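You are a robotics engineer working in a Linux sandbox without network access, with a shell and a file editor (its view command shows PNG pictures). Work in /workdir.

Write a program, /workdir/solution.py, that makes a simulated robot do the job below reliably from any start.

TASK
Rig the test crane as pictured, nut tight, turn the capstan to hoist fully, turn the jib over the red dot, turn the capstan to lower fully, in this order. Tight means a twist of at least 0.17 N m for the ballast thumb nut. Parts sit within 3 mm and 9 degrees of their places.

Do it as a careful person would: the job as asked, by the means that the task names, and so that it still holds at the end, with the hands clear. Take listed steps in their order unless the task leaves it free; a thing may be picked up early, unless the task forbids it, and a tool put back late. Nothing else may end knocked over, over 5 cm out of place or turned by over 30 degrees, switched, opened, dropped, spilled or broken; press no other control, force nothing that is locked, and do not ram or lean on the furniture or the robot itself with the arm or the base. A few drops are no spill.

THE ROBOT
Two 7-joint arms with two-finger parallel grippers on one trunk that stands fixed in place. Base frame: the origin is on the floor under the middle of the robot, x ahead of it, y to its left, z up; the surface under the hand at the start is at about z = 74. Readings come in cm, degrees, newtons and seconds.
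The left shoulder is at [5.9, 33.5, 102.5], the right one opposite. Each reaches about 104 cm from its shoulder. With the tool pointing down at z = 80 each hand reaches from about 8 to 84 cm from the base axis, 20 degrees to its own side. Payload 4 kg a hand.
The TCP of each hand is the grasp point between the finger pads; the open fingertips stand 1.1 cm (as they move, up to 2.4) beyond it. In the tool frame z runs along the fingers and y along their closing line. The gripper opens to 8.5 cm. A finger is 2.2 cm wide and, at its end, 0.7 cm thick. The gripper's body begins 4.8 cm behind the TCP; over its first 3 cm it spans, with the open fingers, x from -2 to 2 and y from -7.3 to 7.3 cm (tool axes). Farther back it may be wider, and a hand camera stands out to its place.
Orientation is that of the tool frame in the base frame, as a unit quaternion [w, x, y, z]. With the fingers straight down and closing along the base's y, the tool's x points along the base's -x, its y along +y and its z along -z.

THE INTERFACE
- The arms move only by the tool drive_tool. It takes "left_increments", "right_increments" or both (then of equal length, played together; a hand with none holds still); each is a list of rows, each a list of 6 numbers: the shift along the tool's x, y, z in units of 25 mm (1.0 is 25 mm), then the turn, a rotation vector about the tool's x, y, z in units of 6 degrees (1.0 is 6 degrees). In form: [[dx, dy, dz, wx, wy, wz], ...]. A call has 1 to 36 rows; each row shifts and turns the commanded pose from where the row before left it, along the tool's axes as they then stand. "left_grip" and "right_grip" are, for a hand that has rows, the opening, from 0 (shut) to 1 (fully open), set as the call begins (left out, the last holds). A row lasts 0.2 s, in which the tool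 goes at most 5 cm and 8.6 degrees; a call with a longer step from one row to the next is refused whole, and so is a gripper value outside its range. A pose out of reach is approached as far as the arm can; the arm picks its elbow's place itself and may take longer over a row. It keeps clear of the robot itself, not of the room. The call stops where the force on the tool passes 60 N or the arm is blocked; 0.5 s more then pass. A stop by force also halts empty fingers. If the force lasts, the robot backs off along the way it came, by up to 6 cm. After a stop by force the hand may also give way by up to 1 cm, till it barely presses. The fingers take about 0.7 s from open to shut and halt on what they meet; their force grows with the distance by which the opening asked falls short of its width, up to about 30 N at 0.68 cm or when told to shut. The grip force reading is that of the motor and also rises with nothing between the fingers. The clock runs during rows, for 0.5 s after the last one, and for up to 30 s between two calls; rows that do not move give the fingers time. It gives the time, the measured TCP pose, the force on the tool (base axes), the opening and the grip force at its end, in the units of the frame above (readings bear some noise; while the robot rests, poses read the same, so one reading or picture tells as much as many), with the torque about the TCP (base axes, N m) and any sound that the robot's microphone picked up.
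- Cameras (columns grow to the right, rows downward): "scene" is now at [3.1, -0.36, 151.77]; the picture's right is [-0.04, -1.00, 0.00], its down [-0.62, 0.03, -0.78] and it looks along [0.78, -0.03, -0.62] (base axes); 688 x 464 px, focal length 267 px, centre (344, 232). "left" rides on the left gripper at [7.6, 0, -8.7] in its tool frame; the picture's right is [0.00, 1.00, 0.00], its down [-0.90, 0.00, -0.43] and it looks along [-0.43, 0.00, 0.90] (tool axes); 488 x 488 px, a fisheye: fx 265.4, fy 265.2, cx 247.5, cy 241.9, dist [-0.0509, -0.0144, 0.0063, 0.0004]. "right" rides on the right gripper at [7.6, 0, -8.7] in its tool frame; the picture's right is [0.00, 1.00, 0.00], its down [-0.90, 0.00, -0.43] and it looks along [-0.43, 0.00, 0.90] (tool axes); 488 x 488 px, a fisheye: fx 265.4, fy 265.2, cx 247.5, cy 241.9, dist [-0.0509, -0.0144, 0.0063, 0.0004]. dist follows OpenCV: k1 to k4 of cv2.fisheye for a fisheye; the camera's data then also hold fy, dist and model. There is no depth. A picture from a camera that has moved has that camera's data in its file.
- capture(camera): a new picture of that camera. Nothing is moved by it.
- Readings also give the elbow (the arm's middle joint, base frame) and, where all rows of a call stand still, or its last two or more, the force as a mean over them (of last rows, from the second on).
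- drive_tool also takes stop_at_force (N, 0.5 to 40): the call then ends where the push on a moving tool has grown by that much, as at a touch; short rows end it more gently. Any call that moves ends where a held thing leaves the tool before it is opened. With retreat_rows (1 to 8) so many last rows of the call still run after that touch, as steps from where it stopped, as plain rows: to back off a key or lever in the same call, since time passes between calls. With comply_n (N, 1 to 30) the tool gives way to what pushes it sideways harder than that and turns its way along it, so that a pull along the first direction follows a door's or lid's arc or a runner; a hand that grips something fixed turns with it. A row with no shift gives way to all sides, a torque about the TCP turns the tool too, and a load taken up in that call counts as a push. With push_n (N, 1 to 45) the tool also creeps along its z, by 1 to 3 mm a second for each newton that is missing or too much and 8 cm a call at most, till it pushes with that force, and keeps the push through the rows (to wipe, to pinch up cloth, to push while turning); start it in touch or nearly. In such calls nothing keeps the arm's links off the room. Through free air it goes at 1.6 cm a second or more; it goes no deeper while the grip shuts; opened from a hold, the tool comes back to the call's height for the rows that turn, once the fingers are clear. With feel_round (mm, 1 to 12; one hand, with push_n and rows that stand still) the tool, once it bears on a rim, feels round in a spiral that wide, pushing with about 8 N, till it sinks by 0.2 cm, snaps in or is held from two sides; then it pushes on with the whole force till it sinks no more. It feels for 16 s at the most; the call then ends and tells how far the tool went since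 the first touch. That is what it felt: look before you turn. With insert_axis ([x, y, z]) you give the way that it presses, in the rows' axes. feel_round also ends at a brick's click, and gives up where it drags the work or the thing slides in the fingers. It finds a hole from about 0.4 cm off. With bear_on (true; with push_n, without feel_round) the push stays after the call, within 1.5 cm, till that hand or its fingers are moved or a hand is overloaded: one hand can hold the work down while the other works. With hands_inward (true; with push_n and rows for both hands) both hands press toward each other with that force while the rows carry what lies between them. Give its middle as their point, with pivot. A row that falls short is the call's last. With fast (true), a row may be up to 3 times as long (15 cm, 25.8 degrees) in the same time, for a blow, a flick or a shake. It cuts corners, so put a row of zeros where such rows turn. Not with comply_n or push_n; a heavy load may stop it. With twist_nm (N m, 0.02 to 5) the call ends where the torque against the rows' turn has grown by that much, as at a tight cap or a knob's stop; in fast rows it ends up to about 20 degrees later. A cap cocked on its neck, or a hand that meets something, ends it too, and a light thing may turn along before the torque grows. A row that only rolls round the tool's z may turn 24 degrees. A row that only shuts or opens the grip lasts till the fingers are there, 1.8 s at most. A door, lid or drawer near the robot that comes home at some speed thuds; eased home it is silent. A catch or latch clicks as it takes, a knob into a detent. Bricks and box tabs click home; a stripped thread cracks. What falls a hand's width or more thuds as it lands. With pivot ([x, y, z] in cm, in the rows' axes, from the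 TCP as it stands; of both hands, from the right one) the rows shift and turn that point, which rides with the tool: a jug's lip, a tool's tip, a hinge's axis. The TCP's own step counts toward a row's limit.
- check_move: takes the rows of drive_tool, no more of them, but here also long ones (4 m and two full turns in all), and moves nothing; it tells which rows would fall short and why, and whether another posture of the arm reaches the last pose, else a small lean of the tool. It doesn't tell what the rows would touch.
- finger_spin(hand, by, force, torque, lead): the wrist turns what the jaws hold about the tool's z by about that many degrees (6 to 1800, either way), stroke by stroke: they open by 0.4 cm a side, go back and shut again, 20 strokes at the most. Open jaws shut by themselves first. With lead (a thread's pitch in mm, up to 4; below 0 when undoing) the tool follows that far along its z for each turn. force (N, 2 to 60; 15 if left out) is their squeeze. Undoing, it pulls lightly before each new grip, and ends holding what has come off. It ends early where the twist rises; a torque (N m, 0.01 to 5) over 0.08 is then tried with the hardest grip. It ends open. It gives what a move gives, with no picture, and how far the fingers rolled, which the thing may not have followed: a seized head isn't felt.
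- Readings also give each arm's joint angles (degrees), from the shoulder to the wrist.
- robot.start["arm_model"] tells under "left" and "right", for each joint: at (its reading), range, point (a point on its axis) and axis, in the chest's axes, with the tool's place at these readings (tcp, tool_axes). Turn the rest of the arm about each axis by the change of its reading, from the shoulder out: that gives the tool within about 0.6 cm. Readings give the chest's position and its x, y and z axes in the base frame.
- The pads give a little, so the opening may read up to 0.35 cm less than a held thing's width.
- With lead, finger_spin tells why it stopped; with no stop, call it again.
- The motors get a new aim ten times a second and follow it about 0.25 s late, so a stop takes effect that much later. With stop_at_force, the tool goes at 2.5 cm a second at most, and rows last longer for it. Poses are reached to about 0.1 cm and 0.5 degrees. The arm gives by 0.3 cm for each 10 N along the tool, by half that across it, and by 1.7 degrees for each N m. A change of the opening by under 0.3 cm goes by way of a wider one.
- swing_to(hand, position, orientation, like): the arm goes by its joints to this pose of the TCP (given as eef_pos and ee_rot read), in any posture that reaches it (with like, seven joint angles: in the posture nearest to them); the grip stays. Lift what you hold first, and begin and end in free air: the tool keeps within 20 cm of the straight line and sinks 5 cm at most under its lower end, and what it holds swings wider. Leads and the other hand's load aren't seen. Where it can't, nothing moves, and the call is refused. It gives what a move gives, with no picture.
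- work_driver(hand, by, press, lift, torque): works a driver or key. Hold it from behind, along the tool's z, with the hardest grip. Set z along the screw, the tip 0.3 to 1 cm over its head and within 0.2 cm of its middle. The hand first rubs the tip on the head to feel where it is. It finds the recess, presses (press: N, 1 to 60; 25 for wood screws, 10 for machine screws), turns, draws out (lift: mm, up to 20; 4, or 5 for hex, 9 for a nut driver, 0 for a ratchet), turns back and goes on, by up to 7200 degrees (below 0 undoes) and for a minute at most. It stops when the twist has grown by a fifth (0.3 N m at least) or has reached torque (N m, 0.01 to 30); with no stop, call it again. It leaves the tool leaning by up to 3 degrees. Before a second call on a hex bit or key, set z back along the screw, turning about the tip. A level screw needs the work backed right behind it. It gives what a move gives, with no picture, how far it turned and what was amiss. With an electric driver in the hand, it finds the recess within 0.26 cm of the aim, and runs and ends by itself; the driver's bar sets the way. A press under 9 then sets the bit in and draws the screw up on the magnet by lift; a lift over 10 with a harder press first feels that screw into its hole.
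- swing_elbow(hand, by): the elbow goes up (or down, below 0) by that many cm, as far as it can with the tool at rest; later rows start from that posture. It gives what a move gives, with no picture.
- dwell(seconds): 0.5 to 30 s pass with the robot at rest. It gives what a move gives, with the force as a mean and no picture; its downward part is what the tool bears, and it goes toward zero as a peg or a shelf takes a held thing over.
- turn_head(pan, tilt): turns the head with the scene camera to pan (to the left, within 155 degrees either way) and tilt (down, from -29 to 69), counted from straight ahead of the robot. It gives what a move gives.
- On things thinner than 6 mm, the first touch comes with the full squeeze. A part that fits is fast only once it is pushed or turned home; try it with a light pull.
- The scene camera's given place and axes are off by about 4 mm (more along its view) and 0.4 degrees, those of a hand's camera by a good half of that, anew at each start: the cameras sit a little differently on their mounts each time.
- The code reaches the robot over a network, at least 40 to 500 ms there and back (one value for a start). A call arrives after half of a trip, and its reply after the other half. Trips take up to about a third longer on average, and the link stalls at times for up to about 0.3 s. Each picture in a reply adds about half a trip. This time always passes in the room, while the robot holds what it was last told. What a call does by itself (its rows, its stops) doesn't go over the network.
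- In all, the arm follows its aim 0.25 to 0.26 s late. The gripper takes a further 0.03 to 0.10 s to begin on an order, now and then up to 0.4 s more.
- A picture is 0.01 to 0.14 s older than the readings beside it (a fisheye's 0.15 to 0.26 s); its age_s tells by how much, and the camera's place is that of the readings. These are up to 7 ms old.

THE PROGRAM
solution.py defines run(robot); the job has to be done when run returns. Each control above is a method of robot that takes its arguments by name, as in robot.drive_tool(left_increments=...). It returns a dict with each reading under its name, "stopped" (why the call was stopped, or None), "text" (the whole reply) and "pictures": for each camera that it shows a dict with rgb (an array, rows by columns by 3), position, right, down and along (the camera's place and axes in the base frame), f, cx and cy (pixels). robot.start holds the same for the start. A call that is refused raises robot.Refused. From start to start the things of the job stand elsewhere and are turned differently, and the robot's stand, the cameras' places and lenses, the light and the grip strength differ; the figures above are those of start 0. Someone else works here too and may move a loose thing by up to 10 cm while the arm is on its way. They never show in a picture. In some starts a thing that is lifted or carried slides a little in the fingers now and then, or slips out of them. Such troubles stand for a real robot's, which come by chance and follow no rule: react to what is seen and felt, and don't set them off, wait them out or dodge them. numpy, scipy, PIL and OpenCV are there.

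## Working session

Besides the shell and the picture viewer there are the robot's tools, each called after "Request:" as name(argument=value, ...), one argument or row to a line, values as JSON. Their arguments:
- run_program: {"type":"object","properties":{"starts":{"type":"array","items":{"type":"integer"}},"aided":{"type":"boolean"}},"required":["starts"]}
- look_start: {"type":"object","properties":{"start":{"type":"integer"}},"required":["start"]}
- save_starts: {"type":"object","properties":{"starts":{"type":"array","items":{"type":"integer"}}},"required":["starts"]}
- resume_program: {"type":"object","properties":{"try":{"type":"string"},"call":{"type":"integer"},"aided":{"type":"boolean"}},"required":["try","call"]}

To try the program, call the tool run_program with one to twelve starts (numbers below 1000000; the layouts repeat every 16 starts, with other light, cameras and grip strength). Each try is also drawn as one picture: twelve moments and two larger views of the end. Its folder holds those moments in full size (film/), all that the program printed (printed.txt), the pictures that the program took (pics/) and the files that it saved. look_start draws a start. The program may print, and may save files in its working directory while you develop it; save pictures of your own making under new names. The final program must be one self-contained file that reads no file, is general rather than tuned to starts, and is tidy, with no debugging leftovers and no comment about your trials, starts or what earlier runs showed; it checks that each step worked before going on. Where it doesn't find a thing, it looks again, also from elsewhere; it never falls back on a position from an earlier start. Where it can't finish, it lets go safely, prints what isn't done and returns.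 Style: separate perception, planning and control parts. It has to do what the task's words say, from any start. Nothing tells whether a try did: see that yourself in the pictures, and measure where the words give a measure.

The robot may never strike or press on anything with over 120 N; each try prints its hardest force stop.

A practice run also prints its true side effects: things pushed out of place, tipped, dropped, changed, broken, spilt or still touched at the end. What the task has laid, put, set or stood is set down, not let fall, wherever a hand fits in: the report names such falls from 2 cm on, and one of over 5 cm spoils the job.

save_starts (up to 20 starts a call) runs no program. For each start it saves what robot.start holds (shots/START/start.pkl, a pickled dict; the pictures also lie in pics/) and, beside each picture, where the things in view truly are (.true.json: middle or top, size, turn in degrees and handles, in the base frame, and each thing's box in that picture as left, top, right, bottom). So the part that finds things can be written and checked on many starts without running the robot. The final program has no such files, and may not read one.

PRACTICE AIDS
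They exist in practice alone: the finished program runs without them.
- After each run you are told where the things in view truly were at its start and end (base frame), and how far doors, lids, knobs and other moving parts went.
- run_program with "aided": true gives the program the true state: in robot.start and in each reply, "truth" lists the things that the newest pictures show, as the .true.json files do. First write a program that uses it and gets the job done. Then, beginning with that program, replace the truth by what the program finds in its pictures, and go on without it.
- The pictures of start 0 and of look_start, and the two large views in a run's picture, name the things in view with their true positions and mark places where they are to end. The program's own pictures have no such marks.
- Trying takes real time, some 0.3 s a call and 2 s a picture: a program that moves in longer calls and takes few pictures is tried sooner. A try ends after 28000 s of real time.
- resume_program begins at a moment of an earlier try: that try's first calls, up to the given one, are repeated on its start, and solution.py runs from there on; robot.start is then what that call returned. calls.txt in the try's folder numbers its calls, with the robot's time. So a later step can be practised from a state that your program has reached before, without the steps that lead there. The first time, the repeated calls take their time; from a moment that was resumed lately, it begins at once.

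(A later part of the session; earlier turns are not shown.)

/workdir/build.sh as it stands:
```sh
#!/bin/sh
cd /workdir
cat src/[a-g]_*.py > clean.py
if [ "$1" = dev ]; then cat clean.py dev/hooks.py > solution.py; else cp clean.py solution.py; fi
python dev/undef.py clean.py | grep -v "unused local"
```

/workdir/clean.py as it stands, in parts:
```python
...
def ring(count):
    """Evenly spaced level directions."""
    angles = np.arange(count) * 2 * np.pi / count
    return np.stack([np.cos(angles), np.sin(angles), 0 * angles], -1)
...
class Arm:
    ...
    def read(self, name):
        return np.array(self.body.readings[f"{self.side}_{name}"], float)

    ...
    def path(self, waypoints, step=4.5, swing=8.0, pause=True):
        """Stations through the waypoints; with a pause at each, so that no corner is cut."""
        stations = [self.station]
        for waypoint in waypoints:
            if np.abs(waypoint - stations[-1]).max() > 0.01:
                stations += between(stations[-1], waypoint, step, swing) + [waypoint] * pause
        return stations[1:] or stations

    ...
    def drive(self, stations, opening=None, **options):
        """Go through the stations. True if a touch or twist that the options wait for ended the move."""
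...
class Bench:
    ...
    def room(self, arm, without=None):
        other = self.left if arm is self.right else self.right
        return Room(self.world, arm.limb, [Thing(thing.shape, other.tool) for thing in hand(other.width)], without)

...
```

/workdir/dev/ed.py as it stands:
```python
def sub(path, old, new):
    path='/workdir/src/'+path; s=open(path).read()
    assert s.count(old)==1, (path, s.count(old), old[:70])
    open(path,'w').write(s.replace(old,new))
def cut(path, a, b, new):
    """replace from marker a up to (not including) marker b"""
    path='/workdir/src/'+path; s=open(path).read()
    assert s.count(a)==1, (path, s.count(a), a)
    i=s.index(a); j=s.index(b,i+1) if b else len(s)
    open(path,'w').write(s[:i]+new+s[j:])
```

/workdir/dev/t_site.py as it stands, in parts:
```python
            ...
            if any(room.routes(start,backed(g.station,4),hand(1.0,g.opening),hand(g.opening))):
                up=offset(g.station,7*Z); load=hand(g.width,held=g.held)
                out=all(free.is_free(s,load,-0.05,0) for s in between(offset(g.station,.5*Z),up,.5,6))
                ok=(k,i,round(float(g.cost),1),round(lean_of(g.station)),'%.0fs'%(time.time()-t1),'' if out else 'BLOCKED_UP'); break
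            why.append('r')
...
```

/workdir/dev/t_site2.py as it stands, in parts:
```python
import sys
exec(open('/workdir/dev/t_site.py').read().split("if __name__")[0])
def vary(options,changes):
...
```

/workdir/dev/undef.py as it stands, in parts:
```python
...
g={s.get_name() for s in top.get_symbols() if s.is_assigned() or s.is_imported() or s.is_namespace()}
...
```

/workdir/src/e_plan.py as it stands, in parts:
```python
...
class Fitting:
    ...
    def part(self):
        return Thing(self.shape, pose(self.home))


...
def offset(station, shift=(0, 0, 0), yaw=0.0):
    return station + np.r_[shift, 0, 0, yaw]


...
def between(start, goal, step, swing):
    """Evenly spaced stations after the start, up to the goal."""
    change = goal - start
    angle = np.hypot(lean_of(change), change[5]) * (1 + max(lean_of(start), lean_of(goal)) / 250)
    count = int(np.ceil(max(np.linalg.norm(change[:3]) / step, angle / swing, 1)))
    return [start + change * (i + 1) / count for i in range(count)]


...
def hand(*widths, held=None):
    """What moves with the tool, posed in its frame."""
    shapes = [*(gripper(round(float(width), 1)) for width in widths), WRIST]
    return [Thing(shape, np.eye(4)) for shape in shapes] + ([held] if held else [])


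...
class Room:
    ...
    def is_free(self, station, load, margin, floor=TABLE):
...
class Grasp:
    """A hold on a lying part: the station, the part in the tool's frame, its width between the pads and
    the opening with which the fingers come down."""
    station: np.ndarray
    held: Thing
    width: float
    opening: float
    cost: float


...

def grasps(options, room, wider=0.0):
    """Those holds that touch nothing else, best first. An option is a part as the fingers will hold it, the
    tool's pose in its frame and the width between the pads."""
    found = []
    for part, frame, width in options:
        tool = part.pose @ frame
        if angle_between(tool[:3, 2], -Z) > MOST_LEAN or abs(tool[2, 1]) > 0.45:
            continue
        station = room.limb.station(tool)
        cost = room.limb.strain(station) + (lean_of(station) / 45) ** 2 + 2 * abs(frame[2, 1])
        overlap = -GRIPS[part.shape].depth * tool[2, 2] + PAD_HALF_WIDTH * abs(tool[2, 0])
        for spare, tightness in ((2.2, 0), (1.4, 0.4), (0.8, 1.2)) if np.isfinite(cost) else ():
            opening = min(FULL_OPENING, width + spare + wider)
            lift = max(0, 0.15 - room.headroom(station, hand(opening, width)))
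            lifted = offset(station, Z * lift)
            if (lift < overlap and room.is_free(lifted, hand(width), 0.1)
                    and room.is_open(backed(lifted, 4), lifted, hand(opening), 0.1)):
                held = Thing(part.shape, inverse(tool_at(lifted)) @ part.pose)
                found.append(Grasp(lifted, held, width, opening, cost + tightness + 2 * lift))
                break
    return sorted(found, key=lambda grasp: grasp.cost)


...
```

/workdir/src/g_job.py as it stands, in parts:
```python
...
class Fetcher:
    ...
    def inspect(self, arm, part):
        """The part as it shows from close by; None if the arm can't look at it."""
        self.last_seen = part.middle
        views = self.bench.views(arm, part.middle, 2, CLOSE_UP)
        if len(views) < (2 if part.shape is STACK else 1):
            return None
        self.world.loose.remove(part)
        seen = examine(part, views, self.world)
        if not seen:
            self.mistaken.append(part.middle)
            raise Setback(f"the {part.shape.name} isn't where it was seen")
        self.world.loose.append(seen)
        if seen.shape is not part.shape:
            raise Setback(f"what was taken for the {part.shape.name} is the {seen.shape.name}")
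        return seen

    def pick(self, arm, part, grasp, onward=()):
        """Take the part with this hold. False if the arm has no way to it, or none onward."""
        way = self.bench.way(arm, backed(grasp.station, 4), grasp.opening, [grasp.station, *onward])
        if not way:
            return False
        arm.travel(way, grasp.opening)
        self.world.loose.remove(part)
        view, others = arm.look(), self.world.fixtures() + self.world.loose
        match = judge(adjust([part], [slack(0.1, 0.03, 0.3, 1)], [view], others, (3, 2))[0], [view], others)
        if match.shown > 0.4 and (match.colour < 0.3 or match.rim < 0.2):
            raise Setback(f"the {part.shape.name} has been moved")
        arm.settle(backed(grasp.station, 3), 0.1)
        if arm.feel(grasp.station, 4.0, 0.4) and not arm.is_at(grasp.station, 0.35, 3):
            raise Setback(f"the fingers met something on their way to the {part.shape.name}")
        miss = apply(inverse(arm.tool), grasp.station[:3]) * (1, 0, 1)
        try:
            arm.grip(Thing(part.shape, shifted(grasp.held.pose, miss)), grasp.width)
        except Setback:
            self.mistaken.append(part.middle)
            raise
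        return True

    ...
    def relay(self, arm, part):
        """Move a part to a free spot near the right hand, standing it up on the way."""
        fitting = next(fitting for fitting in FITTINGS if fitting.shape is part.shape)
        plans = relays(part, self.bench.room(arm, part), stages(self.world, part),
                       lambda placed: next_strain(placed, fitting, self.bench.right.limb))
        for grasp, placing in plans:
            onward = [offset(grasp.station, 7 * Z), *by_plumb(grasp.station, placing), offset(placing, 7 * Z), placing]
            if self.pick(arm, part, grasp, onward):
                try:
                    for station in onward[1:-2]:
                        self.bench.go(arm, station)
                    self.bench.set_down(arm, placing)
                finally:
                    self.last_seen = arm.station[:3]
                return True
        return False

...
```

```bash
cd /workdir && cat src/a_geometry.py src/b_shapes.py
```

```text
import functools
import itertools
from dataclasses import dataclass, replace

import cv2
import numpy as np
from scipy import ndimage
from scipy.spatial import cKDTree
from scipy.spatial.transform import Rotation

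# =============================================================================
# Geometry. Lengths are in cm, angles in degrees, poses are 4 x 4 matrices.
# =============================================================================

X, Y, Z = np.eye(3)


def unit(v):
    v = np.asarray(v, float)
    return v / (np.linalg.norm(v, axis=-1, keepdims=True) + 1e-12)


def wrap(angle, period=360.0):
    return (angle + period / 2) % period - period / 2


def turn(rotvec):
    return cv2.Rodrigues(np.radians(np.asarray(rotvec, float)))[0]


def rotvec_of(rotation):
    return Rotation.from_matrix(rotation[:3, :3]).as_rotvec(degrees=True)


def angle_between(a, b):
    return float(np.degrees(np.arccos(np.clip(unit(a) @ unit(b), -1, 1))))


def swing_onto(a, b):
    """The rotation vector of the shortest turn that takes direction a to direction b."""
    axis = np.cross(a, b)
    if np.linalg.norm(axis) < 1e-9:
        axis = np.cross(a, X if abs(unit(a)[0]) < 0.9 else Y)
    return unit(axis) * angle_between(a, b)


def pose(position=(0, 0, 0), rotation=None):
    result = np.eye(4)
    result[:3, 3] = position
    if rotation is not None:
        result[:3, :3] = rotation
    return result


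def inverse(frame):
    return pose(-frame[:3, :3].T @ frame[:3, 3], frame[:3, :3].T)


def apply(frame, points):
    return np.asarray(points, float) @ frame[:3, :3].T + frame[:3, 3]


def nudged(frame, change):
    """The frame shifted by change[:3] and turned about its origin by change[3:]."""
    return pose(frame[:3, 3] + change[:3], turn(change[3:]) @ frame[:3, :3])


def shifted(frame, offset):
    return pose(frame[:3, 3] + offset, frame[:3, :3])


def difference(frame, reference):
    """The change that nudges the reference into the frame."""
    return np.r_[frame[:3, 3] - reference[:3, 3], rotvec_of(frame[:3, :3] @ reference[:3, :3].T)]


def heading(vector):
    return float(np.degrees(np.arctan2(vector[1], vector[0])))


def level_distance(a, b):
    return float(np.hypot(a[0] - b[0], a[1] - b[1]))


def steps(low, high, spacing):
    """Middles of equal pieces, each about as long as the spacing."""
    count = max(1, round(abs(high - low) / spacing))
    return low + (np.arange(count) + 0.5) * (high - low) / count


def ring(count):
    """Evenly spaced level directions."""
    angles = np.arange(count) * 2 * np.pi / count
    return np.stack([np.cos(angles), np.sin(angles), 0 * angles], -1)
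# =============================================================================
# Shapes of the things: solids, their outlines and their coloured surfaces.
# =============================================================================


@dataclass
class Box:
    low: tuple
    high: tuple
    colour: str = ""
    outlined: bool = True

    def blocks(self, origin, offsets):
        """Where along origin + t * offset each ray enters the box (inf if never)."""
        enter, leave = -np.inf, np.inf
        for axis in range(3):
            scale = 1 / (offsets[:, axis] + 1e-12)
            a, b = (self.low[axis] - origin[..., axis]) * scale, (self.high[axis] - origin[..., axis]) * scale
            enter, leave = np.maximum(enter, np.minimum(a, b)), np.minimum(leave, np.maximum(a, b))
        return np.where((enter < leave) & (leave > 0), enter, np.inf)

    def edges(self, spacing):
        """Rows of point, tangent and the normals of the two faces that meet there."""
        bounds, rows = np.array([self.low, self.high], float), []
        for axis, i, j in itertools.product(range(3), range(2), range(2)):
            a, b = (axis + 1) % 3, (axis + 2) % 3
            along = steps(bounds[0, axis] + 0.1, bounds[1, axis] - 0.1, spacing)
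            row = np.zeros((len(along), 4, 3))
            row[:, 0, axis], row[:, 0, a], row[:, 0, b] = along, bounds[i, a], bounds[j, b]
            row[:, 1, axis], row[:, 2, a], row[:, 3, b] = 1, 2 * i - 1, 2 * j - 1
            rows.append(row)
        return np.concatenate(rows)

    def surface(self, spacing):
        """Rows of point and normal; the normal is as long as the patch is large."""
        bounds, rows = np.array([self.low, self.high], float), []
        size = bounds[1] - bounds[0]
        for axis, side in itertools.product(range(3), range(2)):
            a, b = (axis + 1) % 3, (axis + 2) % 3
            u, v = np.meshgrid(steps(*bounds[:, a], spacing), steps(*bounds[:, b], spacing))
            row = np.zeros((u.size, 2, 3))
            row[:, 0, a], row[:, 0, b], row[:, 0, axis] = u.ravel(), v.ravel(), bounds[side, axis]
            row[:, 1, axis] = (2 * side - 1) * size[a] * size[b] / u.size
            rows.append(row)
        return np.concatenate(rows)

    def corners(self):
        return np.array(list(itertools.product(*zip(self.low, self.high))), float)

    def contains(self, points, margin=0.0):
        return ((points > np.array(self.low) - margin) & (points < np.array(self.high) + margin)).all(-1)


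@dataclass
class Cylinder:
    """An upright cylinder."""
    x: float
    y: float
    bottom: float
    top: float
    radius: float
    colour: str = ""
    outlined: bool = True

    def blocks(self, origin, offsets):
        x, y, (dx, dy, dz) = origin[..., 0] - self.x, origin[..., 1] - self.y, offsets.T + 1e-12
        a, b = dx * dx + dy * dy, x * dx + y * dy
        square = b * b - a * (x * x + y * y - self.radius ** 2)
        root = np.sqrt(np.maximum(square, 0))
        low, high = (self.bottom - origin[..., 2]) / dz, (self.top - origin[..., 2]) / dz
        enter = np.maximum((-b - root) / a, np.minimum(low, high))
        leave = np.minimum((-b + root) / a, np.maximum(low, high))
        return np.where((square > 0) & (enter < leave) & (leave > 0), enter, np.inf)

    def edges(self, spacing):
        out, rows = ring(max(10, round(6.3 * self.radius / spacing))), []
        for z, normal in ((self.bottom, -Z), (self.top, Z)):
            points = (self.x, self.y, z) + self.radius * out
            rows.append(np.stack([points, np.cross(Z, out), out, 0 * out + normal], 1))
        out = ring(24)
        lean = np.tan(np.pi / 24) * np.cross(Z, out)
        for z in steps(self.bottom + 0.05, self.top - 0.05, spacing):
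            rows.append(np.stack([(self.x, self.y, z) + self.radius * out, 0 * out + Z, out + lean, out - lean], 1))
        return np.concatenate(rows)

    def surface(self, spacing):
        out, rows = ring(max(6, round(6.3 * self.radius / spacing))), []
        heights, radii = steps(self.bottom, self.top, spacing), steps(0, self.radius, spacing)
        area = 6.3 * self.radius * (self.top - self.bottom) / len(out) / len(heights)
        for z in heights:
            rows.append(np.stack([(self.x, self.y, z) + self.radius * out, area * out], 1))
        for radius in radii:
            out = ring(max(3, round(6.3 * radius / spacing)))
            area = 6.3 * radius * self.radius / len(radii) / len(out)
            for z, normal in ((self.bottom, -Z), (self.top, Z)):
                rows.append(np.stack([(self.x, self.y, z) + radius * out, 0 * out + area * normal], 1))
        return np.concatenate(rows)

    def corners(self):
        rim = self.radius * ring(24)
        return np.concatenate([rim + (self.x, self.y, z) for z in (self.bottom, self.top)])

    def contains(self, points, margin=0.0):
        radial = np.hypot(points[..., 0] - self.x, points[..., 1] - self.y)
        return ((radial < self.radius + margin) & (points[..., 2] > self.bottom - margin)
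                & (points[..., 2] < self.top + margin))


class Placed:
    """A solid that stands in a frame of its own."""

    def __init__(self, frame, solid):
        self.frame, self.back, self.solid = frame, inverse(frame), solid
        self.colour, self.outlined = solid.colour, solid.outlined

    def carried(self, rows):
        rows = rows @ self.frame[:3, :3].T
        rows[:, 0] += self.frame[:3, 3]
        return rows

    def blocks(self, origin, offsets):
        return self.solid.blocks(apply(self.back, origin), offsets @ self.frame[:3, :3])

    def edges(self, spacing):
        return self.carried(self.solid.edges(spacing))

    def surface(self, spacing):
        return self.carried(self.solid.surface(spacing))

    def corners(self):
        return apply(self.frame, self.solid.corners())

    def contains(self, points, margin=0.0):
        return self.solid.contains(apply(self.back, points), margin)


class Shape:
    """Solids that belong together. cues are the colours by which it is known; rests are the directions
    that can point up when it lies still; period is the turn about its z after which it is the same again
    (0 if it is round); mark is the point by which it catches the eye, if that isn't its middle."""

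    def __init__(self, name, solids, spacing, *cues, rests=(Z,), period=360, mark=None):
        self.name, self.solids, self.spacing = name, solids, spacing
        self.cues, self.rests, self.period = cues, unit(rests), period
        self.corners = np.concatenate([solid.corners() for solid in solids])
        self.bounds = Box(self.corners.min(0), self.corners.max(0))
        self.middle = (self.bounds.low + self.bounds.high) / 2
        self.radius = np.linalg.norm(self.corners - self.middle, axis=1).max()
        self.mark, self.play = (self.middle, min(8, 0.85 * self.radius)) if mark is None else (np.array(mark), 0.5)
        self.patches, self.patch_owners = self.bare([solid.surface(1.5 * spacing) for solid in solids])
        self.colours = np.array([solid.colour for solid in solids])[self.patch_owners]
        self.edges, self.edge_owners = self.bare([solid.edges(spacing)[:None if solid.outlined else 0]
                                                  for solid in solids])
        self.sharp = (self.edges[:, 2] * self.edges[:, 3]).sum(1) < 0.5
        self.cloud = np.concatenate([self.patches[:, 0], self.edges[self.sharp, 0], self.corners])

    def bare(self, groups):
        """The rows of all the solids that no other solid covers, and whose they are."""
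        rows, owners = np.concatenate(groups), np.repeat(range(len(groups)), [len(group) for group in groups])
        outside = rows[:, 0] + 0.005 * unit(rows[:, 1] if rows.shape[1] == 2 else rows[:, 2] + rows[:, 3])
        covered = np.any([solid.contains(outside) for solid in self.solids], 0)
        return rows[~covered], owners[~covered]

    def blocks(self, origin, offsets):
        entry = self.bounds.blocks(origin, offsets)
        near = np.isfinite(entry)
        if near.any():
            entry[near] = np.min([solid.blocks(origin, offsets[near]) for solid in self.solids], 0)
        return entry

    def unhidden(self, eyes, points, owners):
        offsets = points - eyes
        offsets -= 0.06 * unit(offsets)
        return np.all([(solid.blocks(eyes, offsets) > 1) | (owners == index)
                       for index, solid in enumerate(self.solids)], 0)

    def outline(self, eyes):
        """The edge points that show, as indices of eye and of edge, and which of them are rims."""
        points, normals = self.edges[:, 0], self.edges[:, 2:]
        facing = [eyes @ normals[:, side].T - (points * normals[:, side]).sum(1) for side in (0, 1)]
        least = np.minimum(*facing)
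        rim = (np.maximum(*facing) > 0) & (least < 0)
        crease = self.sharp & (least > 0.25 * np.linalg.norm(eyes - self.middle, axis=1, keepdims=True))
        eye, edge = np.nonzero(rim | crease)
        shown = self.unhidden(eyes[eye], points[edge], self.edge_owners[edge])
        return eye[shown], edge[shown], rim[eye, edge][shown]

    def faces(self, eyes):
        """The patches that show, as indices of eye and of patch, and how large they look."""
        points, normals = self.patches[:, 0], self.patches[:, 1]
        eye, patch = np.nonzero(eyes @ normals.T > (points * normals).sum(1))
        shown = self.unhidden(eyes[eye], points[patch], self.patch_owners[patch])
        eye, patch = eye[shown], patch[shown]
        return eye, patch, (normals[patch] * unit(eyes[eye] - points[patch])).sum(1)


@dataclass(eq=False)
class Thing:
    shape: Shape
    pose: np.ndarray

    @property
    def middle(self):
        return apply(self.pose, self.shape.middle)

    @property
    def mark(self):
        return apply(self.pose, self.shape.mark)

    @property
    def tilt(self):
        return angle_between(self.pose[:3, 2], Z)

    @property
    def corners(self):
        return apply(self.pose, self.shape.corners)

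    def blocks(self, origin, offsets):
        return self.shape.blocks(apply(inverse(self.pose), origin), offsets @ self.pose[:3, :3])

    def moved(self, change):
        """The thing shifted by change[:3] and turned about its middle by change[3:]."""
        around = pose(self.middle)
        return Thing(self.shape, nudged(around, change) @ inverse(around) @ self.pose)


def fingertip(width):
    """How far the fingertips stand beyond the TCP at this opening."""
    return min(2.39, np.sqrt(5.715 ** 2 - (width / 2 - 0.49) ** 2) - 3.234)


@functools.cache
def gripper(width):
    """The fingers at this opening and the gripper's body, in the tool frame."""
    tip, boxes = fingertip(width), [Box((-2, -4, -7.8), (2, 4, -4.8))]
    links = max(6.5 - width / 2, 3.1)
    for side in (-1, 1):
        for x, inner, outer, back, front in ((1.15, 0, 0.8, 0.9, 0), (1.15, 0, 1.3, 2.3, 0.9), (1.15, 0, 2.0, 4.2, 2.3),
                                             (2.0, -0.3, 1.2, 7.5, 4.2), (1.4, 1.2, links, 9.0, 4.2)):
            y = sorted(side * (width / 2 + np.array([inner, outer])))
            boxes.append(Box((-x, y[0], tip - back), (x, y[1], tip - front)))
    return Shape("gripper", boxes, 1.0)


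FULL_OPENING = 8.5
PAD_HALF_WIDTH = 1.15
UPPER_ARM, FOREARM, FOREARM_RADIUS, WRIST_BACK = 42.0, 31.4, 5.5, 31.0
WRIST = Shape("wrist and camera", [
    Cylinder(0, 0, -16, -7.8, 4.5),
    Cylinder(0, 0, -WRIST_BACK - 6, -16, 6.0),
    Box((0, -4, -15), (10.5, 4, -7.2)),
], 1.5)
NOMINAL_MOUNT = pose((7.6, 0, -8.7), np.array([Y, unit([-0.9026, 0, -0.4304]), unit([-0.4304, 0, 0.9026])]).T)

TABLE = 74.0
DECK_HEIGHT = 6.68
PLATE_HEIGHT = 1.3
JIB_REACH = 14.8
CAPSTAN = np.array([-3.4, 0, 0])
STUD = np.array([-8.98, 0, 0])

# The crane's turning part: origin on the deck over the pivot, x along the jib.
CRANE = Shape("crane", [
    Box((-10.64, -5.155, -0.48), (4.94, 5.155, 0), "green"),
    Box((0.12, 3.10, 0), (3.85, 4.47, 0.74), "black"),
    Box((1.53, -4.36, 0), (3.86, -3.00, 0.72), "black"),
    Cylinder(CAPSTAN[0], 0, 0, 2.45, 1.8, outlined=False),
    Cylinder(CAPSTAN[0], 0, 2.45, 2.56, 1.8, "white"),
    Cylinder(CAPSTAN[0], 0, 2.56, 3.28, 0.684),
    Cylinder(CAPSTAN[0], 0, 3.28, 4.12, 0.265),
    Cylinder(STUD[0], 0, 0, 4.38, 0.26),
    Cylinder(STUD[0], 1.99, 0, 3.48, 0.226),
    Cylinder(STUD[0], -1.99, 0, 3.48, 0.226),
    Box((1.0, -1.4, 0), (3.6, 1.4, 2.2), outlined=False),
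    Placed(pose((2.7, 0, 1), turn(Y * 34)), Box((-1.25, -1.3, 0), (1.25, 1.3, 22.3), outlined=False)),
], 0.3, "green")
# What stands still under it, in the same frame while the jib is at home.
SITE = Shape("test site", [
    Box((-17.5, -10, -DECK_HEIGHT), (17.5, 17, PLATE_HEIGHT - DECK_HEIGHT)),
    Box((-7, -6.5, PLATE_HEIGHT - DECK_HEIGHT), (7, 6.5, -0.5), outlined=False),
], 0.7)
WORKS = Shape("what stands on the deck", CRANE.solids[1:], 2.0)
TRACKS = Shape("tracks", [Box((-7, -6.5, PLATE_HEIGHT - DECK_HEIGHT), (7, 6.5, -0.5))], 2.0)
ROPE = Shape("rope", [Box((JIB_REACH - 0.9, -0.9, -4), (JIB_REACH + 0.9, 0.9, 19))], 0.7)
HOOK = Shape("hook block", [Box((-0.5, -0.5, -0.75), (0.5, 0.5, 0.75), "yellow")], 0.15, "yellow")
DOT = Shape("red dot", [Cylinder(0, 0, 0, 0.02, 2.35, "red")], 0.3, "red", period=0)
DOT_SURROUND = Shape("red dot", [Cylinder(0, 0, 0, 0.02, 2.9)], 2.0)
BOARD = Shape("parts board", [Box((-12.5, -10.5, 0), (12.5, 10.5, 0.6), "blue")], 0.6, "blue", period=180)
BOARD_PINS = Shape("pin on the board, whichever way round it lies",
                   [Cylinder(0.25 * side, -6.5 * side, 0.6, 1.4, 0.45) for side in (-1, 1)], 0.3)
LEAFLET = Shape("leaflet", [
    Placed(pose((-9.65, 0, 0), turn(Y * 28)), Box((0, -21, 0), (0.05, 21, 30.0), "print")),
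], 1.0, "print")

SLAB = Shape("ballast slab", [
    Box((-1.5, -2.9, 0), (1.5, 2.9, 1.2), "yellow"),
    *(Cylinder(0, y, -0.01, 1.21, radius) for y, radius in ((-2, 0.29), (0, 0.34), (2, 0.29))),
], 0.22, "yellow", rests=(Z, X, Y), period=180)
NUT = Shape("thumb nut", [
    Cylinder(0, 0, 0.55, 1.5, 1.2, "brass"),
    Cylinder(0, 0, 0, 0.55, 0.6, "brass"),
    Cylinder(0, 0, -0.01, 1.51, 0.3),
], 0.15, "brass", rests=(Z, -Z, X, (0.68, 0, 0.74)), period=0)
HOOD = Shape("engine hood", [
    Box((-2.5, -1.25, 0), (2.5, 1.25, 2.45), "green"),
    Box((-2.05, -0.86, 2.45), (-0.22, 0.86, 2.46), "striped", outlined=False),
    Cylinder(1.25, 0, 2.45, 3.2, 0.26, "not green"),
], 0.22, "green", rests=(Z, (0.21, 0, -0.98), X, -X, Y, -Y))
STACK = Shape("exhaust stack", [
    Cylinder(0, 0, 0, 2.62, 0.64, "dim"),
    Cylinder(0, 0, 2.62, 2.94, 0.45, outlined=False),
    Cylinder(0, 0, 2.94, 3.8, 0.29, "speck"),
], 0.13, "speck", rests=(Z, X), period=0, mark=(0, 0, 3.45))
CAB = Shape("cab", [
    Box((-1.775, -1.25, 0), (1.775, 1.25, 3.75), "green"),
    Box((-1.87, -1.33, 3.75), (1.99, 1.33, 3.97), "white"),
    Box((0.63, -0.89, 3.97), (1.69, 0.89, 3.98), "black"),
    Box((-0.2, -1.26, 2.1), (1.5, 1.26, 3.4), "not green"),
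    Box((1.775, -1.0, 1.55), (1.785, 1.0, 3.45), "not green"),
], 0.22, "green", "white", rests=(Z, -Z, X, -X, Y, -Y))
KNOB = Shape("capstan knob", [
    Cylinder(0, 0, 0, 1.45, 1.475, "red"),
    Cylinder(0, 0, 1.45, 1.8, 1.40, "red"),
    Cylinder(0, 0, -0.01, 0, 0.28, "bore", outlined=False),
], 0.18, "red", rests=(Z, -Z, X), period=0)
```

```bash
cd /workdir && cat > /tmp/x.py <<'EOF'
from ed import *
sub('e_plan.py','''    """A hold on a lying part: the station, the part in the tool's frame, its width between the pads and
    the opening with which the fingers come down."""
    station: np.ndarray
    held: Thing
    width: float
    opening: float
    cost: float
''','''    """A hold on a lying part: the station, the part in the tool's frame, its width between the pads, the
    opening with which the fingers come down, and the stations to pass before the part is lifted."""
    station: np.ndarray
    held: Thing
    width: float
    opening: float
    way_out: list
    cost: float
''')
sub('e_plan.py','''def grasps(options, room, wider=0.0):
''','''def way_out(room, station, width, held):
    """Stations that bring the hand and the part it has taken from under whatever hangs over them, or None.
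    The part may brush what it lay against."""
    def is_open(start, goal, margin):
        return room.is_open(start, goal, hand(width), margin) and room.is_open(start, goal, [held], margin - 0.25, 0)

    if is_open(offset(station, Z), offset(station, 11 * Z), 0.0):
        return []
    start = offset(station, 0.5 * Z)
    for distance, direction in itertools.product((2, 4, 6), ring(12)):
        clear = offset(start, distance * direction)
        if is_open(clear, offset(clear, 11 * Z), 0.6) and is_open(start, clear, 0.0):
            return [start, clear]
    return None


def grasps(options, room, wider=0.0):
''')
sub('e_plan.py','''                found.append(Grasp(lifted, held, width, opening, cost + tightness + 2 * lift))
                break
''','''                out = way_out(room, lifted, width, held)
                if out is not None:
                    found.append(Grasp(lifted, held, width, opening, out, cost + tightness + 2 * lift + 0.2 * len(out)))
                break
''')
sub('g_job.py','''grasp.opening, [grasp.station, *onward])''','''grasp.opening, [grasp.station, *grasp.way_out, *onward])''')
sub('g_job.py','''            self.mistaken.append(part.middle)
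            raise
        return True
''','''            self.mistaken.append(part.middle)
            raise
        if grasp.way_out:
            arm.drive(arm.path(grasp.way_out, 1.0))
        return True
''')
sub('g_job.py','''        for grasp, placing in plans:
''','''        for grasp, placing in itertools.islice(plans, 72):
''')
EOF
PYTHONPATH=dev python3 /tmp/x.py && ./build.sh dev
python3 - <<'EOF'
s=open('dev/t_site.py').read()
s=s.replace("""up=offset(g.station,7*Z); load=hand(g.width,held=g.held)
                out=all(free.is_free(s,load,-0.05,0) for s in between(offset(g.station,.5*Z),up,.5,6))""","""o=(g.way_out or [offset(g.station,.5*Z)]); up=offset(o[-1],7*Z); load=hand(g.width,held=g.held)
                out=all(free.is_free(s,load,-0.05,0) for s in between(o[0],o[-1],.3,6)+between(o[-1],up,.3,6))""")
s=s.replace("'' if out else 'BLOCKED_UP')","'' if out else 'BLOCKED_UP','OUT'*bool(g.way_out))")
open('dev/t_site.py','w').write(s)
EOF
nproc; export OMP_NUM_THREADS=1 OPENBLAS_NUM_THREADS=1; (for s in 1 2; do python3 dev/t_site.py $s 200 > /tmp/s$s.txt 2>&1 & done; wait); cat /tmp/s1.txt /tmp/s2.txt > /tmp/s.txt; wc -l /tmp/s.txt; grep -c ^NO /tmp/s.txt; grep -c BLOCKED /tmp/s.txt; grep -c OUT /tmp/s.txt; grep -E "^NO|BLOCKED" /tmp/s.txt | head -50
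```

```text
unused globals ['run']
long lines []
2
665 /tmp/s.txt
8
11
62
OK slab -19.4 -10.8 -6.1 tilt 0 yaw 48 48 (0, 0, 0.7, 10, '1s', 'BLOCKED_UP', '') [2]
NO nut -5.1 2.5 0.8 tilt 0 yaw 136 136 None [2, 2]
NO nut -2.2 2.9 1.0 tilt 43 yaw 168 -12 None [2, 2]
OK cab -12.3 5.8 -3.4 tilt 0 yaw -24 -24 (0, 0, 0.5, 0, '0s', 'BLOCKED_UP', '') [2]
OK slab -11.5 -4.9 -2.5 tilt 90 yaw 134 44 (0, 0, 2.4, 60, '0s', 'BLOCKED_UP', '') [2]
NO nut -1.2 2.4 0.8 tilt 0 yaw 39 39 None [2, 2]
OK slab -13.6 3.4 -4.8 tilt 0 yaw -77 -77 (0, 0, 0.0, 0, '0s', 'BLOCKED_UP', '') [2]
OK nut -10.4 6.1 -4.6 tilt 0 yaw 89 89 (0, 0, 1.2, 10, '0s', 'BLOCKED_UP', '') [2]
OK slab -11.3 6.3 -4.8 tilt 0 yaw 105 105 (0, 0, 1.6, 10, '0s', 'BLOCKED_UP', '') [2]
OK stack -12.2 -0.8 -4.7 tilt 90 yaw -142 38 (0, 0, 2.1, 40, '0s', 'BLOCKED_UP', '') [2]
NO hood -11.0 5.7 -4.1 tilt 90 yaw 163 73 None [2, 2]
OK slab -13.2 -6.0 -4.8 tilt 0 yaw 141 141 (0, 0, 0.0, 0, '0s', 'BLOCKED_UP', '') [2]
OK hood -12.0 -4.9 -4.0 tilt 168 yaw -65 -65 (0, 0, 3.0, 51, '0s', 'BLOCKED_UP', '') [2]
NO stack -6.8 2.2 1.9 tilt 0 yaw 125 125 None [2, 2]
NO stack -5.9 -2.3 1.9 tilt 0 yaw 107 107 None [2, 2]
NO hood 2.3 9.4 -4.1 tilt 90 yaw -117 -27 None [2, 2]
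OK hood -18.0 -11.6 -5.1 tilt 0 yaw 117 117 (0, 0, 0.0, 10, '0s', 'BLOCKED_UP', '') [2]
OK stack 3.8 -7.4 -4.7 tilt 90 yaw -168 12 (0, 0, 4.7, 15, '0s', 'BLOCKED_UP', '') [2]
NO stack -7.8 3.1 -3.5 tilt 0 yaw 78 78 None [0, 0]
```

```bash
cd /workdir && cat > /tmp/x.py <<'EOF'
from ed import *
cut('e_plan.py','def way_out(room','def grasps(','''def way_out(room, station, width, held):
    """Stations that bring the hand and the part it has taken from under whatever hangs over them, or None.
    At first, the part may brush what it lay against."""
    def is_open(start, goal, margin):
        return room.is_open(start, goal, hand(width), 0.05) and room.is_open(start, goal, [held], margin, 0)

    def can_rise(start, margin):
        return is_open(offset(start, 1.2 * Z), offset(start, 11 * Z), margin)

    if can_rise(station, 0.2):
        return []
    raised = offset(station, 0.4 * Z)
    for distance, direction in itertools.product((2, 4, 6), ring(12)):
        clear = offset(raised, distance * direction)
        if can_rise(clear, 0.5) and is_open(raised, clear, -0.25):
            return [raised, clear]
    return [] if can_rise(station, -0.25) else None


''')
EOF
PYTHONPATH=dev python3 /tmp/x.py && ./build.sh dev
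export OMP_NUM_THREADS=1 OPENBLAS_NUM_THREADS=1; (for s in 1 2; do python3 dev/t_site.py $s 200 > /tmp/s$s.txt 2>&1 & done; wait); cat /tmp/s1.txt /tmp/s2.txt > /tmp/s.txt; wc -l /tmp/s.txt; grep -c ^NO /tmp/s.txt; grep -c BLOCKED /tmp/s.txt; grep -c OUT /tmp/s.txt; grep -E "^NO|BLOCKED" /tmp/s.txt | head -50; grep OUT /tmp/s.txt | awk '{print $2,$3,$4,$5}' | tr '\n' ';' | cut -c1-2500
```

```text
unused globals ['run']
long lines []
629 /tmp/s.txt
7
5
94
OK slab -19.4 -10.8 -6.1 tilt 0 yaw 48 48 (0, 0, 0.7, 10, '1s', 'BLOCKED_UP', '') [2]
NO nut -5.1 2.5 0.8 tilt 0 yaw 136 136 None [2, 2]
NO nut -2.2 2.9 1.0 tilt 43 yaw 168 -12 None [2, 2]
OK slab -19.1 2.0 -6.1 tilt 0 yaw -180 -180 (0, 0, 0.8, 0, '0s', 'BLOCKED_UP', 'OUT') [2]
OK slab -11.5 -4.9 -2.5 tilt 90 yaw 134 44 (0, 0, 2.8, 60, '1s', 'BLOCKED_UP', 'OUT') [2]
NO nut -1.2 2.4 0.8 tilt 0 yaw 39 39 None [2, 2]
NO hood -11.0 5.7 -4.1 tilt 90 yaw 163 73 None [2, 2]
NO stack -6.8 2.2 1.9 tilt 0 yaw 125 125 None [2, 2]
NO stack -5.9 -2.3 1.9 tilt 0 yaw 107 107 None [2, 2]
OK hood -19.7 -2.7 -4.2 tilt 90 yaw -136 -136 (0, 0, 1.8, 50, '1s', 'BLOCKED_UP', 'OUT') [2]
NO hood 2.3 9.4 -4.1 tilt 90 yaw -117 -27 None [2, 2]
OK hood -18.0 -11.6 -5.1 tilt 0 yaw 117 117 (0, 0, 0.4, 10, '1s', 'BLOCKED_UP', 'OUT') [2]
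hood -11.6 -1.6 -3.8;nut -12.0 -2.2 -4.6;cab -13.4 -1.3 -4.1;slab -13.0 3.2 -4.8;cab -10.7 -6.6 -3.5;stack -10.8 -0.2 -3.5;slab -3.3 -3.3 2.9;slab -12.0 -5.9 -4.8;stack 2.9 -10.7 -4.8;cab -6.2 8.8 -3.5;hood -12.4 -2.9 -4.1;slab -19.1 2.0 -6.1;nut -9.7 2.1 -4.6;slab -9.2 8.6 -4.8;cab -12.3 5.8 -3.4;cab -12.9 -0.3 -3.4;stack -18.1 0.6 -4.8;hood -12.8 1.7 -3.8;slab -11.6 1.2 -4.8;slab -11.5 -4.9 -2.5;knob -18.3 -11.2 -5.8;slab -11.2 2.3 -4.8;slab -13.1 0.8 -3.9;hood -13.6 -0.7 -3.8;slab -11.9 6.2 -4.8;cab -13.4 -4.3 -3.5;knob -11.3 4.6 -3.9;hood -12.2 -5.1 -2.9;knob -8.7 5.5 -4.5;hood -11.9 5.5 -4.1;slab -0.3 -12.3 -6.1;slab -5.9 3.6 2.9;slab -13.3 2.5 -3.9;hood -11.2 -0.5 -3.8;slab -13.6 3.4 -4.8;slab -13.1 2.8 -4.8;nut -12.8 -4.9 -4.2;slab -13.3 -4.8 -4.8;knob -0.5 -11.5 -5.8;stack -10.9 -0.1 -4.7;cab -11.1 7.6 -3.4;slab -12.3 -4.0 -3.9;cab -9.2 5.7 -3.5;slab -11.3 -3.5 -2.5;stack -9.4 2.6 -3.5;cab 2.7 -8.2 -3.5;hood -11.5 0.5 -3.8;nut -10.4 6.1 -4.6;stack -10.8 -4.4 -3.5;cab -18.9 -5.9 -4.7;hood -12.3 -6.1 -3.8;hood -10.8 -6.9 -3.8;slab -11.3 6.3 -4.8;stack -12.2 -0.8 -4.7;knob -12.2 1.2 -4.5;slab -11.3 -0.2 -3.9;knob -10.8 5.7 -4.5;slab -12.3 2.9 -3.9;slab -13.2 -6.0 -4.8;cab -11.7 4.0 -4.1;hood -12.0 -4.9 -4.0;slab -4.7 9.3 -4.8;stack -10.4 0.0 -4.7;hood -10.4 6.6 -3.8;nut -7.1 -7.7 -4.4;slab -9.4 2.6 2.9;hood -12.5 -3.6 -3.8;hood -12.7 1.8 -3.8;cab -13.5 -4.2 -3.4;slab -12.0 -0.5 -3.9;hood -9.1 5.3 -4.0;knob 4.4 -8.1 -4.5;slab -12.1 6.8 -4.8;hood -11.2 -2.1 -4.1;cab -9.9 -6.3 -3.4;knob -12.2 -2.0 -4.5;knob -9.3 -7.0 -4.5;slab -12.0 0.2 -4.8;slab -10.6 -12.6 -5.2;knob -10.8 -1.3 -3.9;slab -11.7 7.2 -4.8;slab -10.9 -1.4 -4.8;stack -8.8 -4.6 -3.5;hood -9.5 -6.7 -3.8;hood -9.6 5.6 -3.8;slab -11.0 2.3 -4.8;nut -11.1 0.4 -4.2;hood -19.7 -2.7 -4.2;slab -11.7 1.1 -3.9;stack -3.8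 -2.4 1.9;knob -10.8 -4.6 -4.5;hood -18.0 -11.6 -5.1;stack -8.4 -5.9 -3.5;slab -11.4 1.4 -4.8;
```

```bash
cd /workdir && cat dev/mock.py | head -120; cat dev/hooks.py
```

```text
"""kinematic mock: truth-based perception, crude contacts; tests flow and planners"""
import sys,os,pickle,json,time
os.makedirs('/tmp/mock%s'%sys.argv[1],exist_ok=True); os.chdir('/tmp/mock%s'%sys.argv[1])
exec(compile(open('/workdir/solution.py').read(),'solution.py','exec'))
NAMES={'ballast slab':SLAB,'ballast thumb nut':NUT,'engine hood':HOOD,'exhaust stack':STACK,'crane cab':CAB,'capstan knob':KNOB}
import glob
def layout(n):
    T={}
    for f in glob.glob('/workdir/shots/%d/pics/*.true.json'%n):
        for t in json.load(open(f))['things']: T[t['name'],tuple(t['centre'])]=t
    return list(T.values())
class Mock:
    replay=1
    class Refused(Exception): pass
    def __init__(s,n):
        s.start=pickle.load(open('/workdir/shots/%d/start.pkl'%n,'rb')); s.R=dict(s.start); L=layout(n)
        piv=[t for t in L if t['name']=='jib'][0]['pivot']; s.crane=pose(piv,turn(Z*-90))
        s.w=World(Thing(CRANE,s.crane),Thing(DOT,s.crane@pose((-7.4,12.85,-5.38))),Thing(BOARD,pose((piv[0]+3.5,piv[1]+32,74))),Thing(LEAFLET,pose((piv[0]+31,piv[1]+16,74))))
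        s.parts=[]
        for t in L:
            if t['name'] in NAMES:
                sh=NAMES[t['name']]; R=turn(Z*t['yaw'])
                if t['tilt']>45: R=R@turn(Y*90)
                elif t['tilt']>0:
                    loc=apply(inverse(s.w.board.pose),t['centre']); k=int(abs(loc[1])-10.5>abs(loc[0])-12.5); out=s.w.board.pose[:3,k]*np.sign(loc[k])
                    R=turn(np.cross(Z,out)*t['tilt'])@R
                s.parts.append(Thing(sh,pose(np.array(t['centre'])-R@sh.middle,R)))
        s.T={h:pose(s.R[h+'_eef_pos'],Rotation.from_quat(np.roll(s.R[h+'_ee_rot'],-1)).as_matrix()) for h in('left','right')}
        s.held={}; s.cap=0; s.yaw={}
    def reply(s,stopped=None,text=''):
        b=_S['bench']
        for h,T in s.T.items():
            s.R[h+'_eef_pos']=T[:3,3]; s.R[h+'_ee_rot']=np.roll(Rotation.from_matrix(T[:3,:3]).as_quat(),1); s.R[h+'_contact_force']=[0,0,0]
            arm=getattr(b,h); e=arm.limb.easy_yaw(T); j=list(s.R[h+'_joint angles']); j[6]=arm.roll_sense*(station_of(T,e+arm.roll_sense*j[6])[5]-e)
            if abs(j[6])>175: _log('J7 OVER',h,j[6]); s.over=getattr(s,'over',0)+1
            s.R[h+'_joint angles']=j
        return {**s.R,'stopped':stopped,'text':text,'pictures':{c:None for c in('scene','left','right')}}
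    def check_move(s,**k):
        rows=list(k.values())[0]; assert len(rows)<=36,len(rows)
        h=list(k)[0].split('_')[0]; T=s.T[h]; limb=getattr(_S['bench'],h).limb
        for r in rows:
            r=np.array(r); T=T@pose(r[:3]*2.5,turn(r[3:]*6))
            if limb.forearm(T)[1]>72.8: return s.reply(text='short')
        return s.reply(text='every row is in reach')
    def swing_to(s,hand,position,orientation,like):
        s.T[hand]=pose(position,Rotation.from_quat(np.roll(orientation,-1)).as_matrix()); s.R[hand+'_joint angles']=list(like); return s.reply()
    def turn_head(s,**k): return s.reply()
    def dwell(s,**k): return s.reply()
    def capture(s,**k): return s.reply()
    def finger_spin(s,**k): return s.reply(text='torque asked for')
    def drive_tool(s,**k):
        h='left' if 'left_increments' in k else 'right'; rows=k[h+'_increments']; assert 1<=len(rows)<=36
        text=''
        if h+'_grip' in k:
            w=k[h+'_grip']*8.5; p=min(s.parts,key=lambda p:np.linalg.norm(p.middle-s.T[h][:3,3])); H=inverse(s.T[h])@p.pose
            pw=np.ptp(apply(H,p.shape.corners)[:,1])
            if w<pw-.05 and np.linalg.norm(p.middle-s.T[h][:3,3])<3: s.held[h]=(p,H); w=pw
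            else: s.held.pop(h,0)
            s.R[h+'_gripper_width']=w
        for r in rows:
            r=np.array(r); assert np.linalg.norm(r[:3])*2.5<=5 and np.linalg.norm(r[3:])*6<=8.6,r
            s.R['clock']+=.2
            N=s.T[h]@pose(r[:3]*2.5,turn(r[3:]*6))
            if h in s.held:
                p,H=s.held[h]; q=Thing(p.shape,N@H); loc=apply(inverse(s.crane),q.pose[:3,3]); dz=N[2,3]-s.T[h][2,3]
                f=FITTINGS[min(7,len(s.w.fitted))]; on=level_distance(loc,f.home)<.3
                if 'twist_nm' in k:
                    c=s.cap+r[5]*6
                    if not 0<=c<=300: return s.reply('twist')
                    s.cap=c
                if 'stop_at_force' in k:
                    if dz<-1e-3 and (q.corners[:,2].min()<74-.05 or on and loc[2]<f.home[2]+(0 if f.shape is SLAB else .6)-.05): return s.reply('touch')
                    if dz>1e-3 and on and f.shape is NUT: return s.reply('touch')
                    if k['stop_at_force']==15:
                        o=s.crane; s.crane=nudged(s.crane,np.r_[0,0,0,0,0,-r[5]*6])
                        for u in s.parts: u.pose=s.crane@inverse(o)@u.pose
                if 'push_n' in k and on and f.shape is not NUT: N=shifted(N,Z*(f.home[2]-loc[2])); text='heard: snap'
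                p.pose=N@H
            s.T[h]=N; s.reply()
        s.R['clock']+=.6
        return s.reply(text=text)
class V:
    def __init__(s,p,carrier,mount,width=None): s.carrier,s.mount,s.in_front=carrier,mount,[]
    eye=property(lambda s:(s.carrier@s.mount.frame)[:3,3])
View=V
Body.look=lambda s,a,b:None
find_world=lambda v:M.w
def refind(t,*a): return Match(Thing(t.shape,M.crane) if t.shape.name=='crane' else t,1,1,1,1)
adjust=lambda things,*a,**k:things
judge=lambda t,*a:Match(t,1,1,1,1)
def find_stack(views,c,span,world): return next((t for t in scan_colours(views[0],c,span,world,0,True) if t.shape is STACK),None)
def scan_colours(view,c,span,world,wanted,stack=False): return [Thing(p.shape,p.pose) for p in M.parts if (stack or p.shape is not STACK) and np.abs(p.middle-c)[:2].max()<span and p.middle[2]<79 and all(level_distance(p.middle,q.middle)>1.5 for q in world.loose)]
def recognise(sh,views,spot,*a):
    p=min(M.parts,key=lambda p:np.linalg.norm(p.middle-spot)); return Match(Thing(p.shape,p.pose),1,1,1,1)
fit_held=lambda held,*a:Match(held,1,1,1,1)
fit_on_peg=lambda part,l,v,w:Match(w.on_crane(part),1,1,1,1)
hook_height=lambda v,w:HOOK_LOWERED+M.cap/300*7.85
M=Mock(int(sys.argv[1])); _print(len(M.parts),'parts')
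if len(sys.argv)>2: exec(sys.argv[2])
run(M)
_print('over',getattr(M,'over',0))


# ---- development hooks ----
import pickle, time, traceback, sys
_LOG = open("log.txt", "w", buffering=1)
_REP = open("replies.pkl", "wb")
_S = {"n": 0, "truth": [], "pic": 0, "cpu": time.process_time(), "bench": None}
_NAMES = {"ballast slab": "ballast slab", "thumb nut": "ballast thumb nut", "engine hood": "engine hood",
          "exhaust stack": "exhaust stack", "cab": "crane cab", "capstan knob": "capstan knob", "crane": "jib",
          "parts board": "crane parts board"}
def _log(*a): print(*a, file=_LOG)
def _r(v, n=2): return np.round(np.asarray(v, float), n).tolist()
_print = print
def print(*a, **k):
    if "file" not in k: _print("#####", *a, file=_LOG); a = ("%.0f" % _S.get("clock", 0),) + a
    _print(*a, **k)
def _stack():
    names = []; f = sys._getframe(2)
    while f:
        n = f.f_code.co_name
        if n not in ("call", "_call", "<lambda>", "persist", "job", "run", "_run", "inner", "<module>", "drive", "<genexpr>", "_persist") and f.f_globals is globals(): names.append(n)
        f = f.f_back
    return ">".join(names[::-1][-4:])
_old_call = Body.call
def _call(self, control, **arguments):
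    cpu = time.process_time() - _S["cpu"]
    try:
        reply = _old_call(self, control, **arguments)
    except Setback as e:
        pickle.dump((control, arguments, str(e)), _REP); _log("REFUSED", control, e); raise
    _S["n"] += 1
    if type(self.robot).__name__ not in ("R", "Mock"): pickle.dump((control, arguments, dict(reply)), _REP); _REP.flush()
    if reply.get("truth"):
        t = reply["truth"]; _S["truth"] = t["things"] if isinstance(t, dict) else t
    _S["clock"] = self.readings["clock"]
    side = arguments.get("hand") or arguments.get("camera") or ("left" if "left_increments" in arguments else "right")
    extra = [l for l in reply["text"].split("\n") if l and not l.startswith(("left_", "right_", "chest", "head pan", "clock", "truth"))]
    extra = "|".join(extra).replace("the force on the tool changed by as much as was asked; the commanded pose now lies on the row's line, as far along as the tool got", "TOUCH")
    short = {k: (len(v) if "increments" in k else _r(v)) for k, v in arguments.items() if k not in ("hand", "camera", "like", "orientation")}
    line = "%d t=%.1f cpu=%.1f %s %s %s %s" % (_S["n"], _S["clock"], cpu, _stack(), control, side[0], " ".join("%s=%s" % (k.replace(side + "_", "")[:6], v) for k, v in short.items()))
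    b = _S["bench"]
    if b and side in ("left", "right") and control not in ("check_move", "capture"):
        arm = getattr(b, side)
        line += " -> %s F%s M%s w%.2f j%s" % (_r(arm.station), _r(arm.read("contact_force"), 1), _r(arm.read("wrist_torque")), arm.width, [int(j) for j in arm.read("joint angles")])
    if control == "capture": _S["pic"] += 1; extra = "PIC %d" % _S["pic"]
    _log(line, extra[:400])
    _S["cpu"] = time.process_time()
    return reply
Body.call = _call
def _thing(t):
    if t is None: return "None"
    s = "%s %s yaw %.1f tilt %.1f" % (t.shape.name, _r(t.pose[:3, 3] if t.shape.name == "crane" else t.middle), heading(t.pose[:3, 0]), t.tilt)
    c = [u for u in _S["truth"] if u["name"] == _NAMES.get(t.shape.name)]
    if c:
        key = "pivot" if t.shape.name == "crane" else "centre"; mine = t.pose[:3, 3] if key == "pivot" else t.middle
        u = min(c, key=lambda u: np.linalg.norm(mine - u[key]))
        s += " ERR %s tyaw %s ttilt %s" % (_r(mine - u[key]), u.get("yaw", u.get("now")), u.get("tilt"))
    return s
def _show(r, name, a):
    if isinstance(r, Match):
        t = Thing(r.thing.shape, a[1].carrier @ r.thing.pose) if name == "fit_held" else r.thing
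        return "%s score %.1f col %.2f rim %.2f shown %.2f" % (_thing(t), r.score, r.colour, r.rim, r.shown) + (" HELD d%s" % _r(difference(r.thing.pose, a[0].pose)) if name == "fit_held" else "")
    if isinstance(r, Thing): return _thing(r)
    if isinstance(r, list): return " ; ".join(_show(x, name, a) for x in r)
    return str(r)
def _wrap(name, owner=None):
    old = getattr(owner, name) if owner else globals()[name]
    def inner(*a, **k):
        r = old(*a, **k)
        if name != "judge" or sys._getframe(1).f_code.co_name in ("pick", "calibrate"): _log("   *", name, _show(r, name, a))
        return r
    setattr(owner, name, inner) if owner else globals().__setitem__(name, inner)
for _n in ("recognise", "fit_held", "refind", "fit_on_peg", "hook_height", "scan_colours", "find_stack", "judge"): _wrap(_n)
for _n in ("lower", "engage", "gap_on_peg"): _wrap(_n, Fitter)
_old_init = Bench.__init__
def _init(self, robot): _old_init(self, robot); _S["bench"] = self
Bench.__init__ = _init
_old_run = run
def run(robot):
    if type(robot).__name__ not in ("R", "Mock"): pickle.dump(dict(robot.start), _REP)
    try:
        _old_run(robot)
    except Exception:
        print(traceback.format_exc()[-1500:])
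    print("calls", _S["n"], "pics", _S["pic"], "cpu %.0f" % time.process_time())
_ST = open("states.pkl", "wb")
_old_look = Arm.look
def _look(self):
    v = _old_look(self); w = _S["bench"].world
    P = lambda t: t and (t.shape.name, t.pose)
    pickle.dump(dict(pic=_S["pic"], side=self.side, carrier=v.carrier, mount=self.mount.frame, width=self.width, where=_stack(), held=P(self.held),
        crane=w.crane.pose, site=w.site.pose, dot=w.dot.pose, board=w.board.pose, leaflet=w.leaflet and w.leaflet.pose, fitted=len(w.fitted), loose=[P(t) for t in w.loose]), _ST); _ST.flush()
    return v
Arm.look = _look
```

```bash
cd /workdir && cat > /tmp/x.py <<'EOF'
from ed import *
sub('e_plan.py','is_open(offset(start, 1.2 * Z), offset(start, 11 * Z), margin)','is_open(offset(start, 1.6 * Z), offset(start, 11 * Z), margin)')
EOF
PYTHONPATH=dev python3 /tmp/x.py && ./build.sh dev
export OMP_NUM_THREADS=1 OPENBLAS_NUM_THREADS=1; (for n in 0 1 2 3 4 5 6 7; do python3 dev/mock.py $n 2>&1 | grep -v "Now " | tr '\n' '|' | cut -c1-300; echo; done > /tmp/m1.txt & for n in 8 9 10 11 12 13 14 15; do python3 dev/mock.py $n 2>&1 | grep -v "Now " | tr '\n' '|' | cut -c1-300; echo; done > /tmp/m2.txt; wait); cat /tmp/m1.txt /tmp/m2.txt | grep .; for n in $(seq 0 15); do grep -c "pick drive_tool" /tmp/mock$n/log.txt; done | tr '\n' ' '
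```

```text
unused globals ['run']
long lines []
8 parts|640 The crane is rigged and tested.|642 calls 616 pics 115 cpu 12|over 0|
8 parts|653 The crane is rigged and tested.|656 calls 619 pics 117 cpu 12|over 0|
8 parts|687 The crane is rigged and tested.|689 calls 648 pics 120 cpu 12|over 0|
8 parts|644 The crane is rigged and tested.|647 calls 618 pics 116 cpu 12|over 0|
8 parts|620 The crane is rigged and tested.|623 calls 603 pics 114 cpu 13|over 0|
8 parts|609 The crane is rigged and tested.|611 calls 606 pics 116 cpu 11|over 32|
8 parts|595 The crane is rigged and tested.|598 calls 579 pics 110 cpu 10|over 32|
8 parts|739 The crane is rigged and tested.|742 calls 685 pics 125 cpu 15|over 0|
8 parts|663 The crane is rigged and tested.|666 calls 636 pics 119 cpu 13|over 0|
8 parts|651 The crane is rigged and tested.|653 calls 643 pics 120 cpu 14|over 0|
8 parts|649 The crane is rigged and tested.|652 calls 620 pics 116 cpu 12|over 48|
8 parts|584 The crane is rigged and tested.|586 calls 559 pics 110 cpu 9|over 0|
8 parts|678 The crane is rigged and tested.|680 calls 645 pics 119 cpu 14|over 0|
8 parts|647 The crane is rigged and tested.|649 calls 617 pics 121 cpu 11|over 0|
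8 parts|685 The crane is rigged and tested.|688 calls 647 pics 120 cpu 14|over 0|
8 parts|676 The crane is rigged and tested.|679 calls 648 pics 120 cpu 15|over 0|
0 0 0 0 0 0 0 0 0 0 0 0 0 0 0 0 
```

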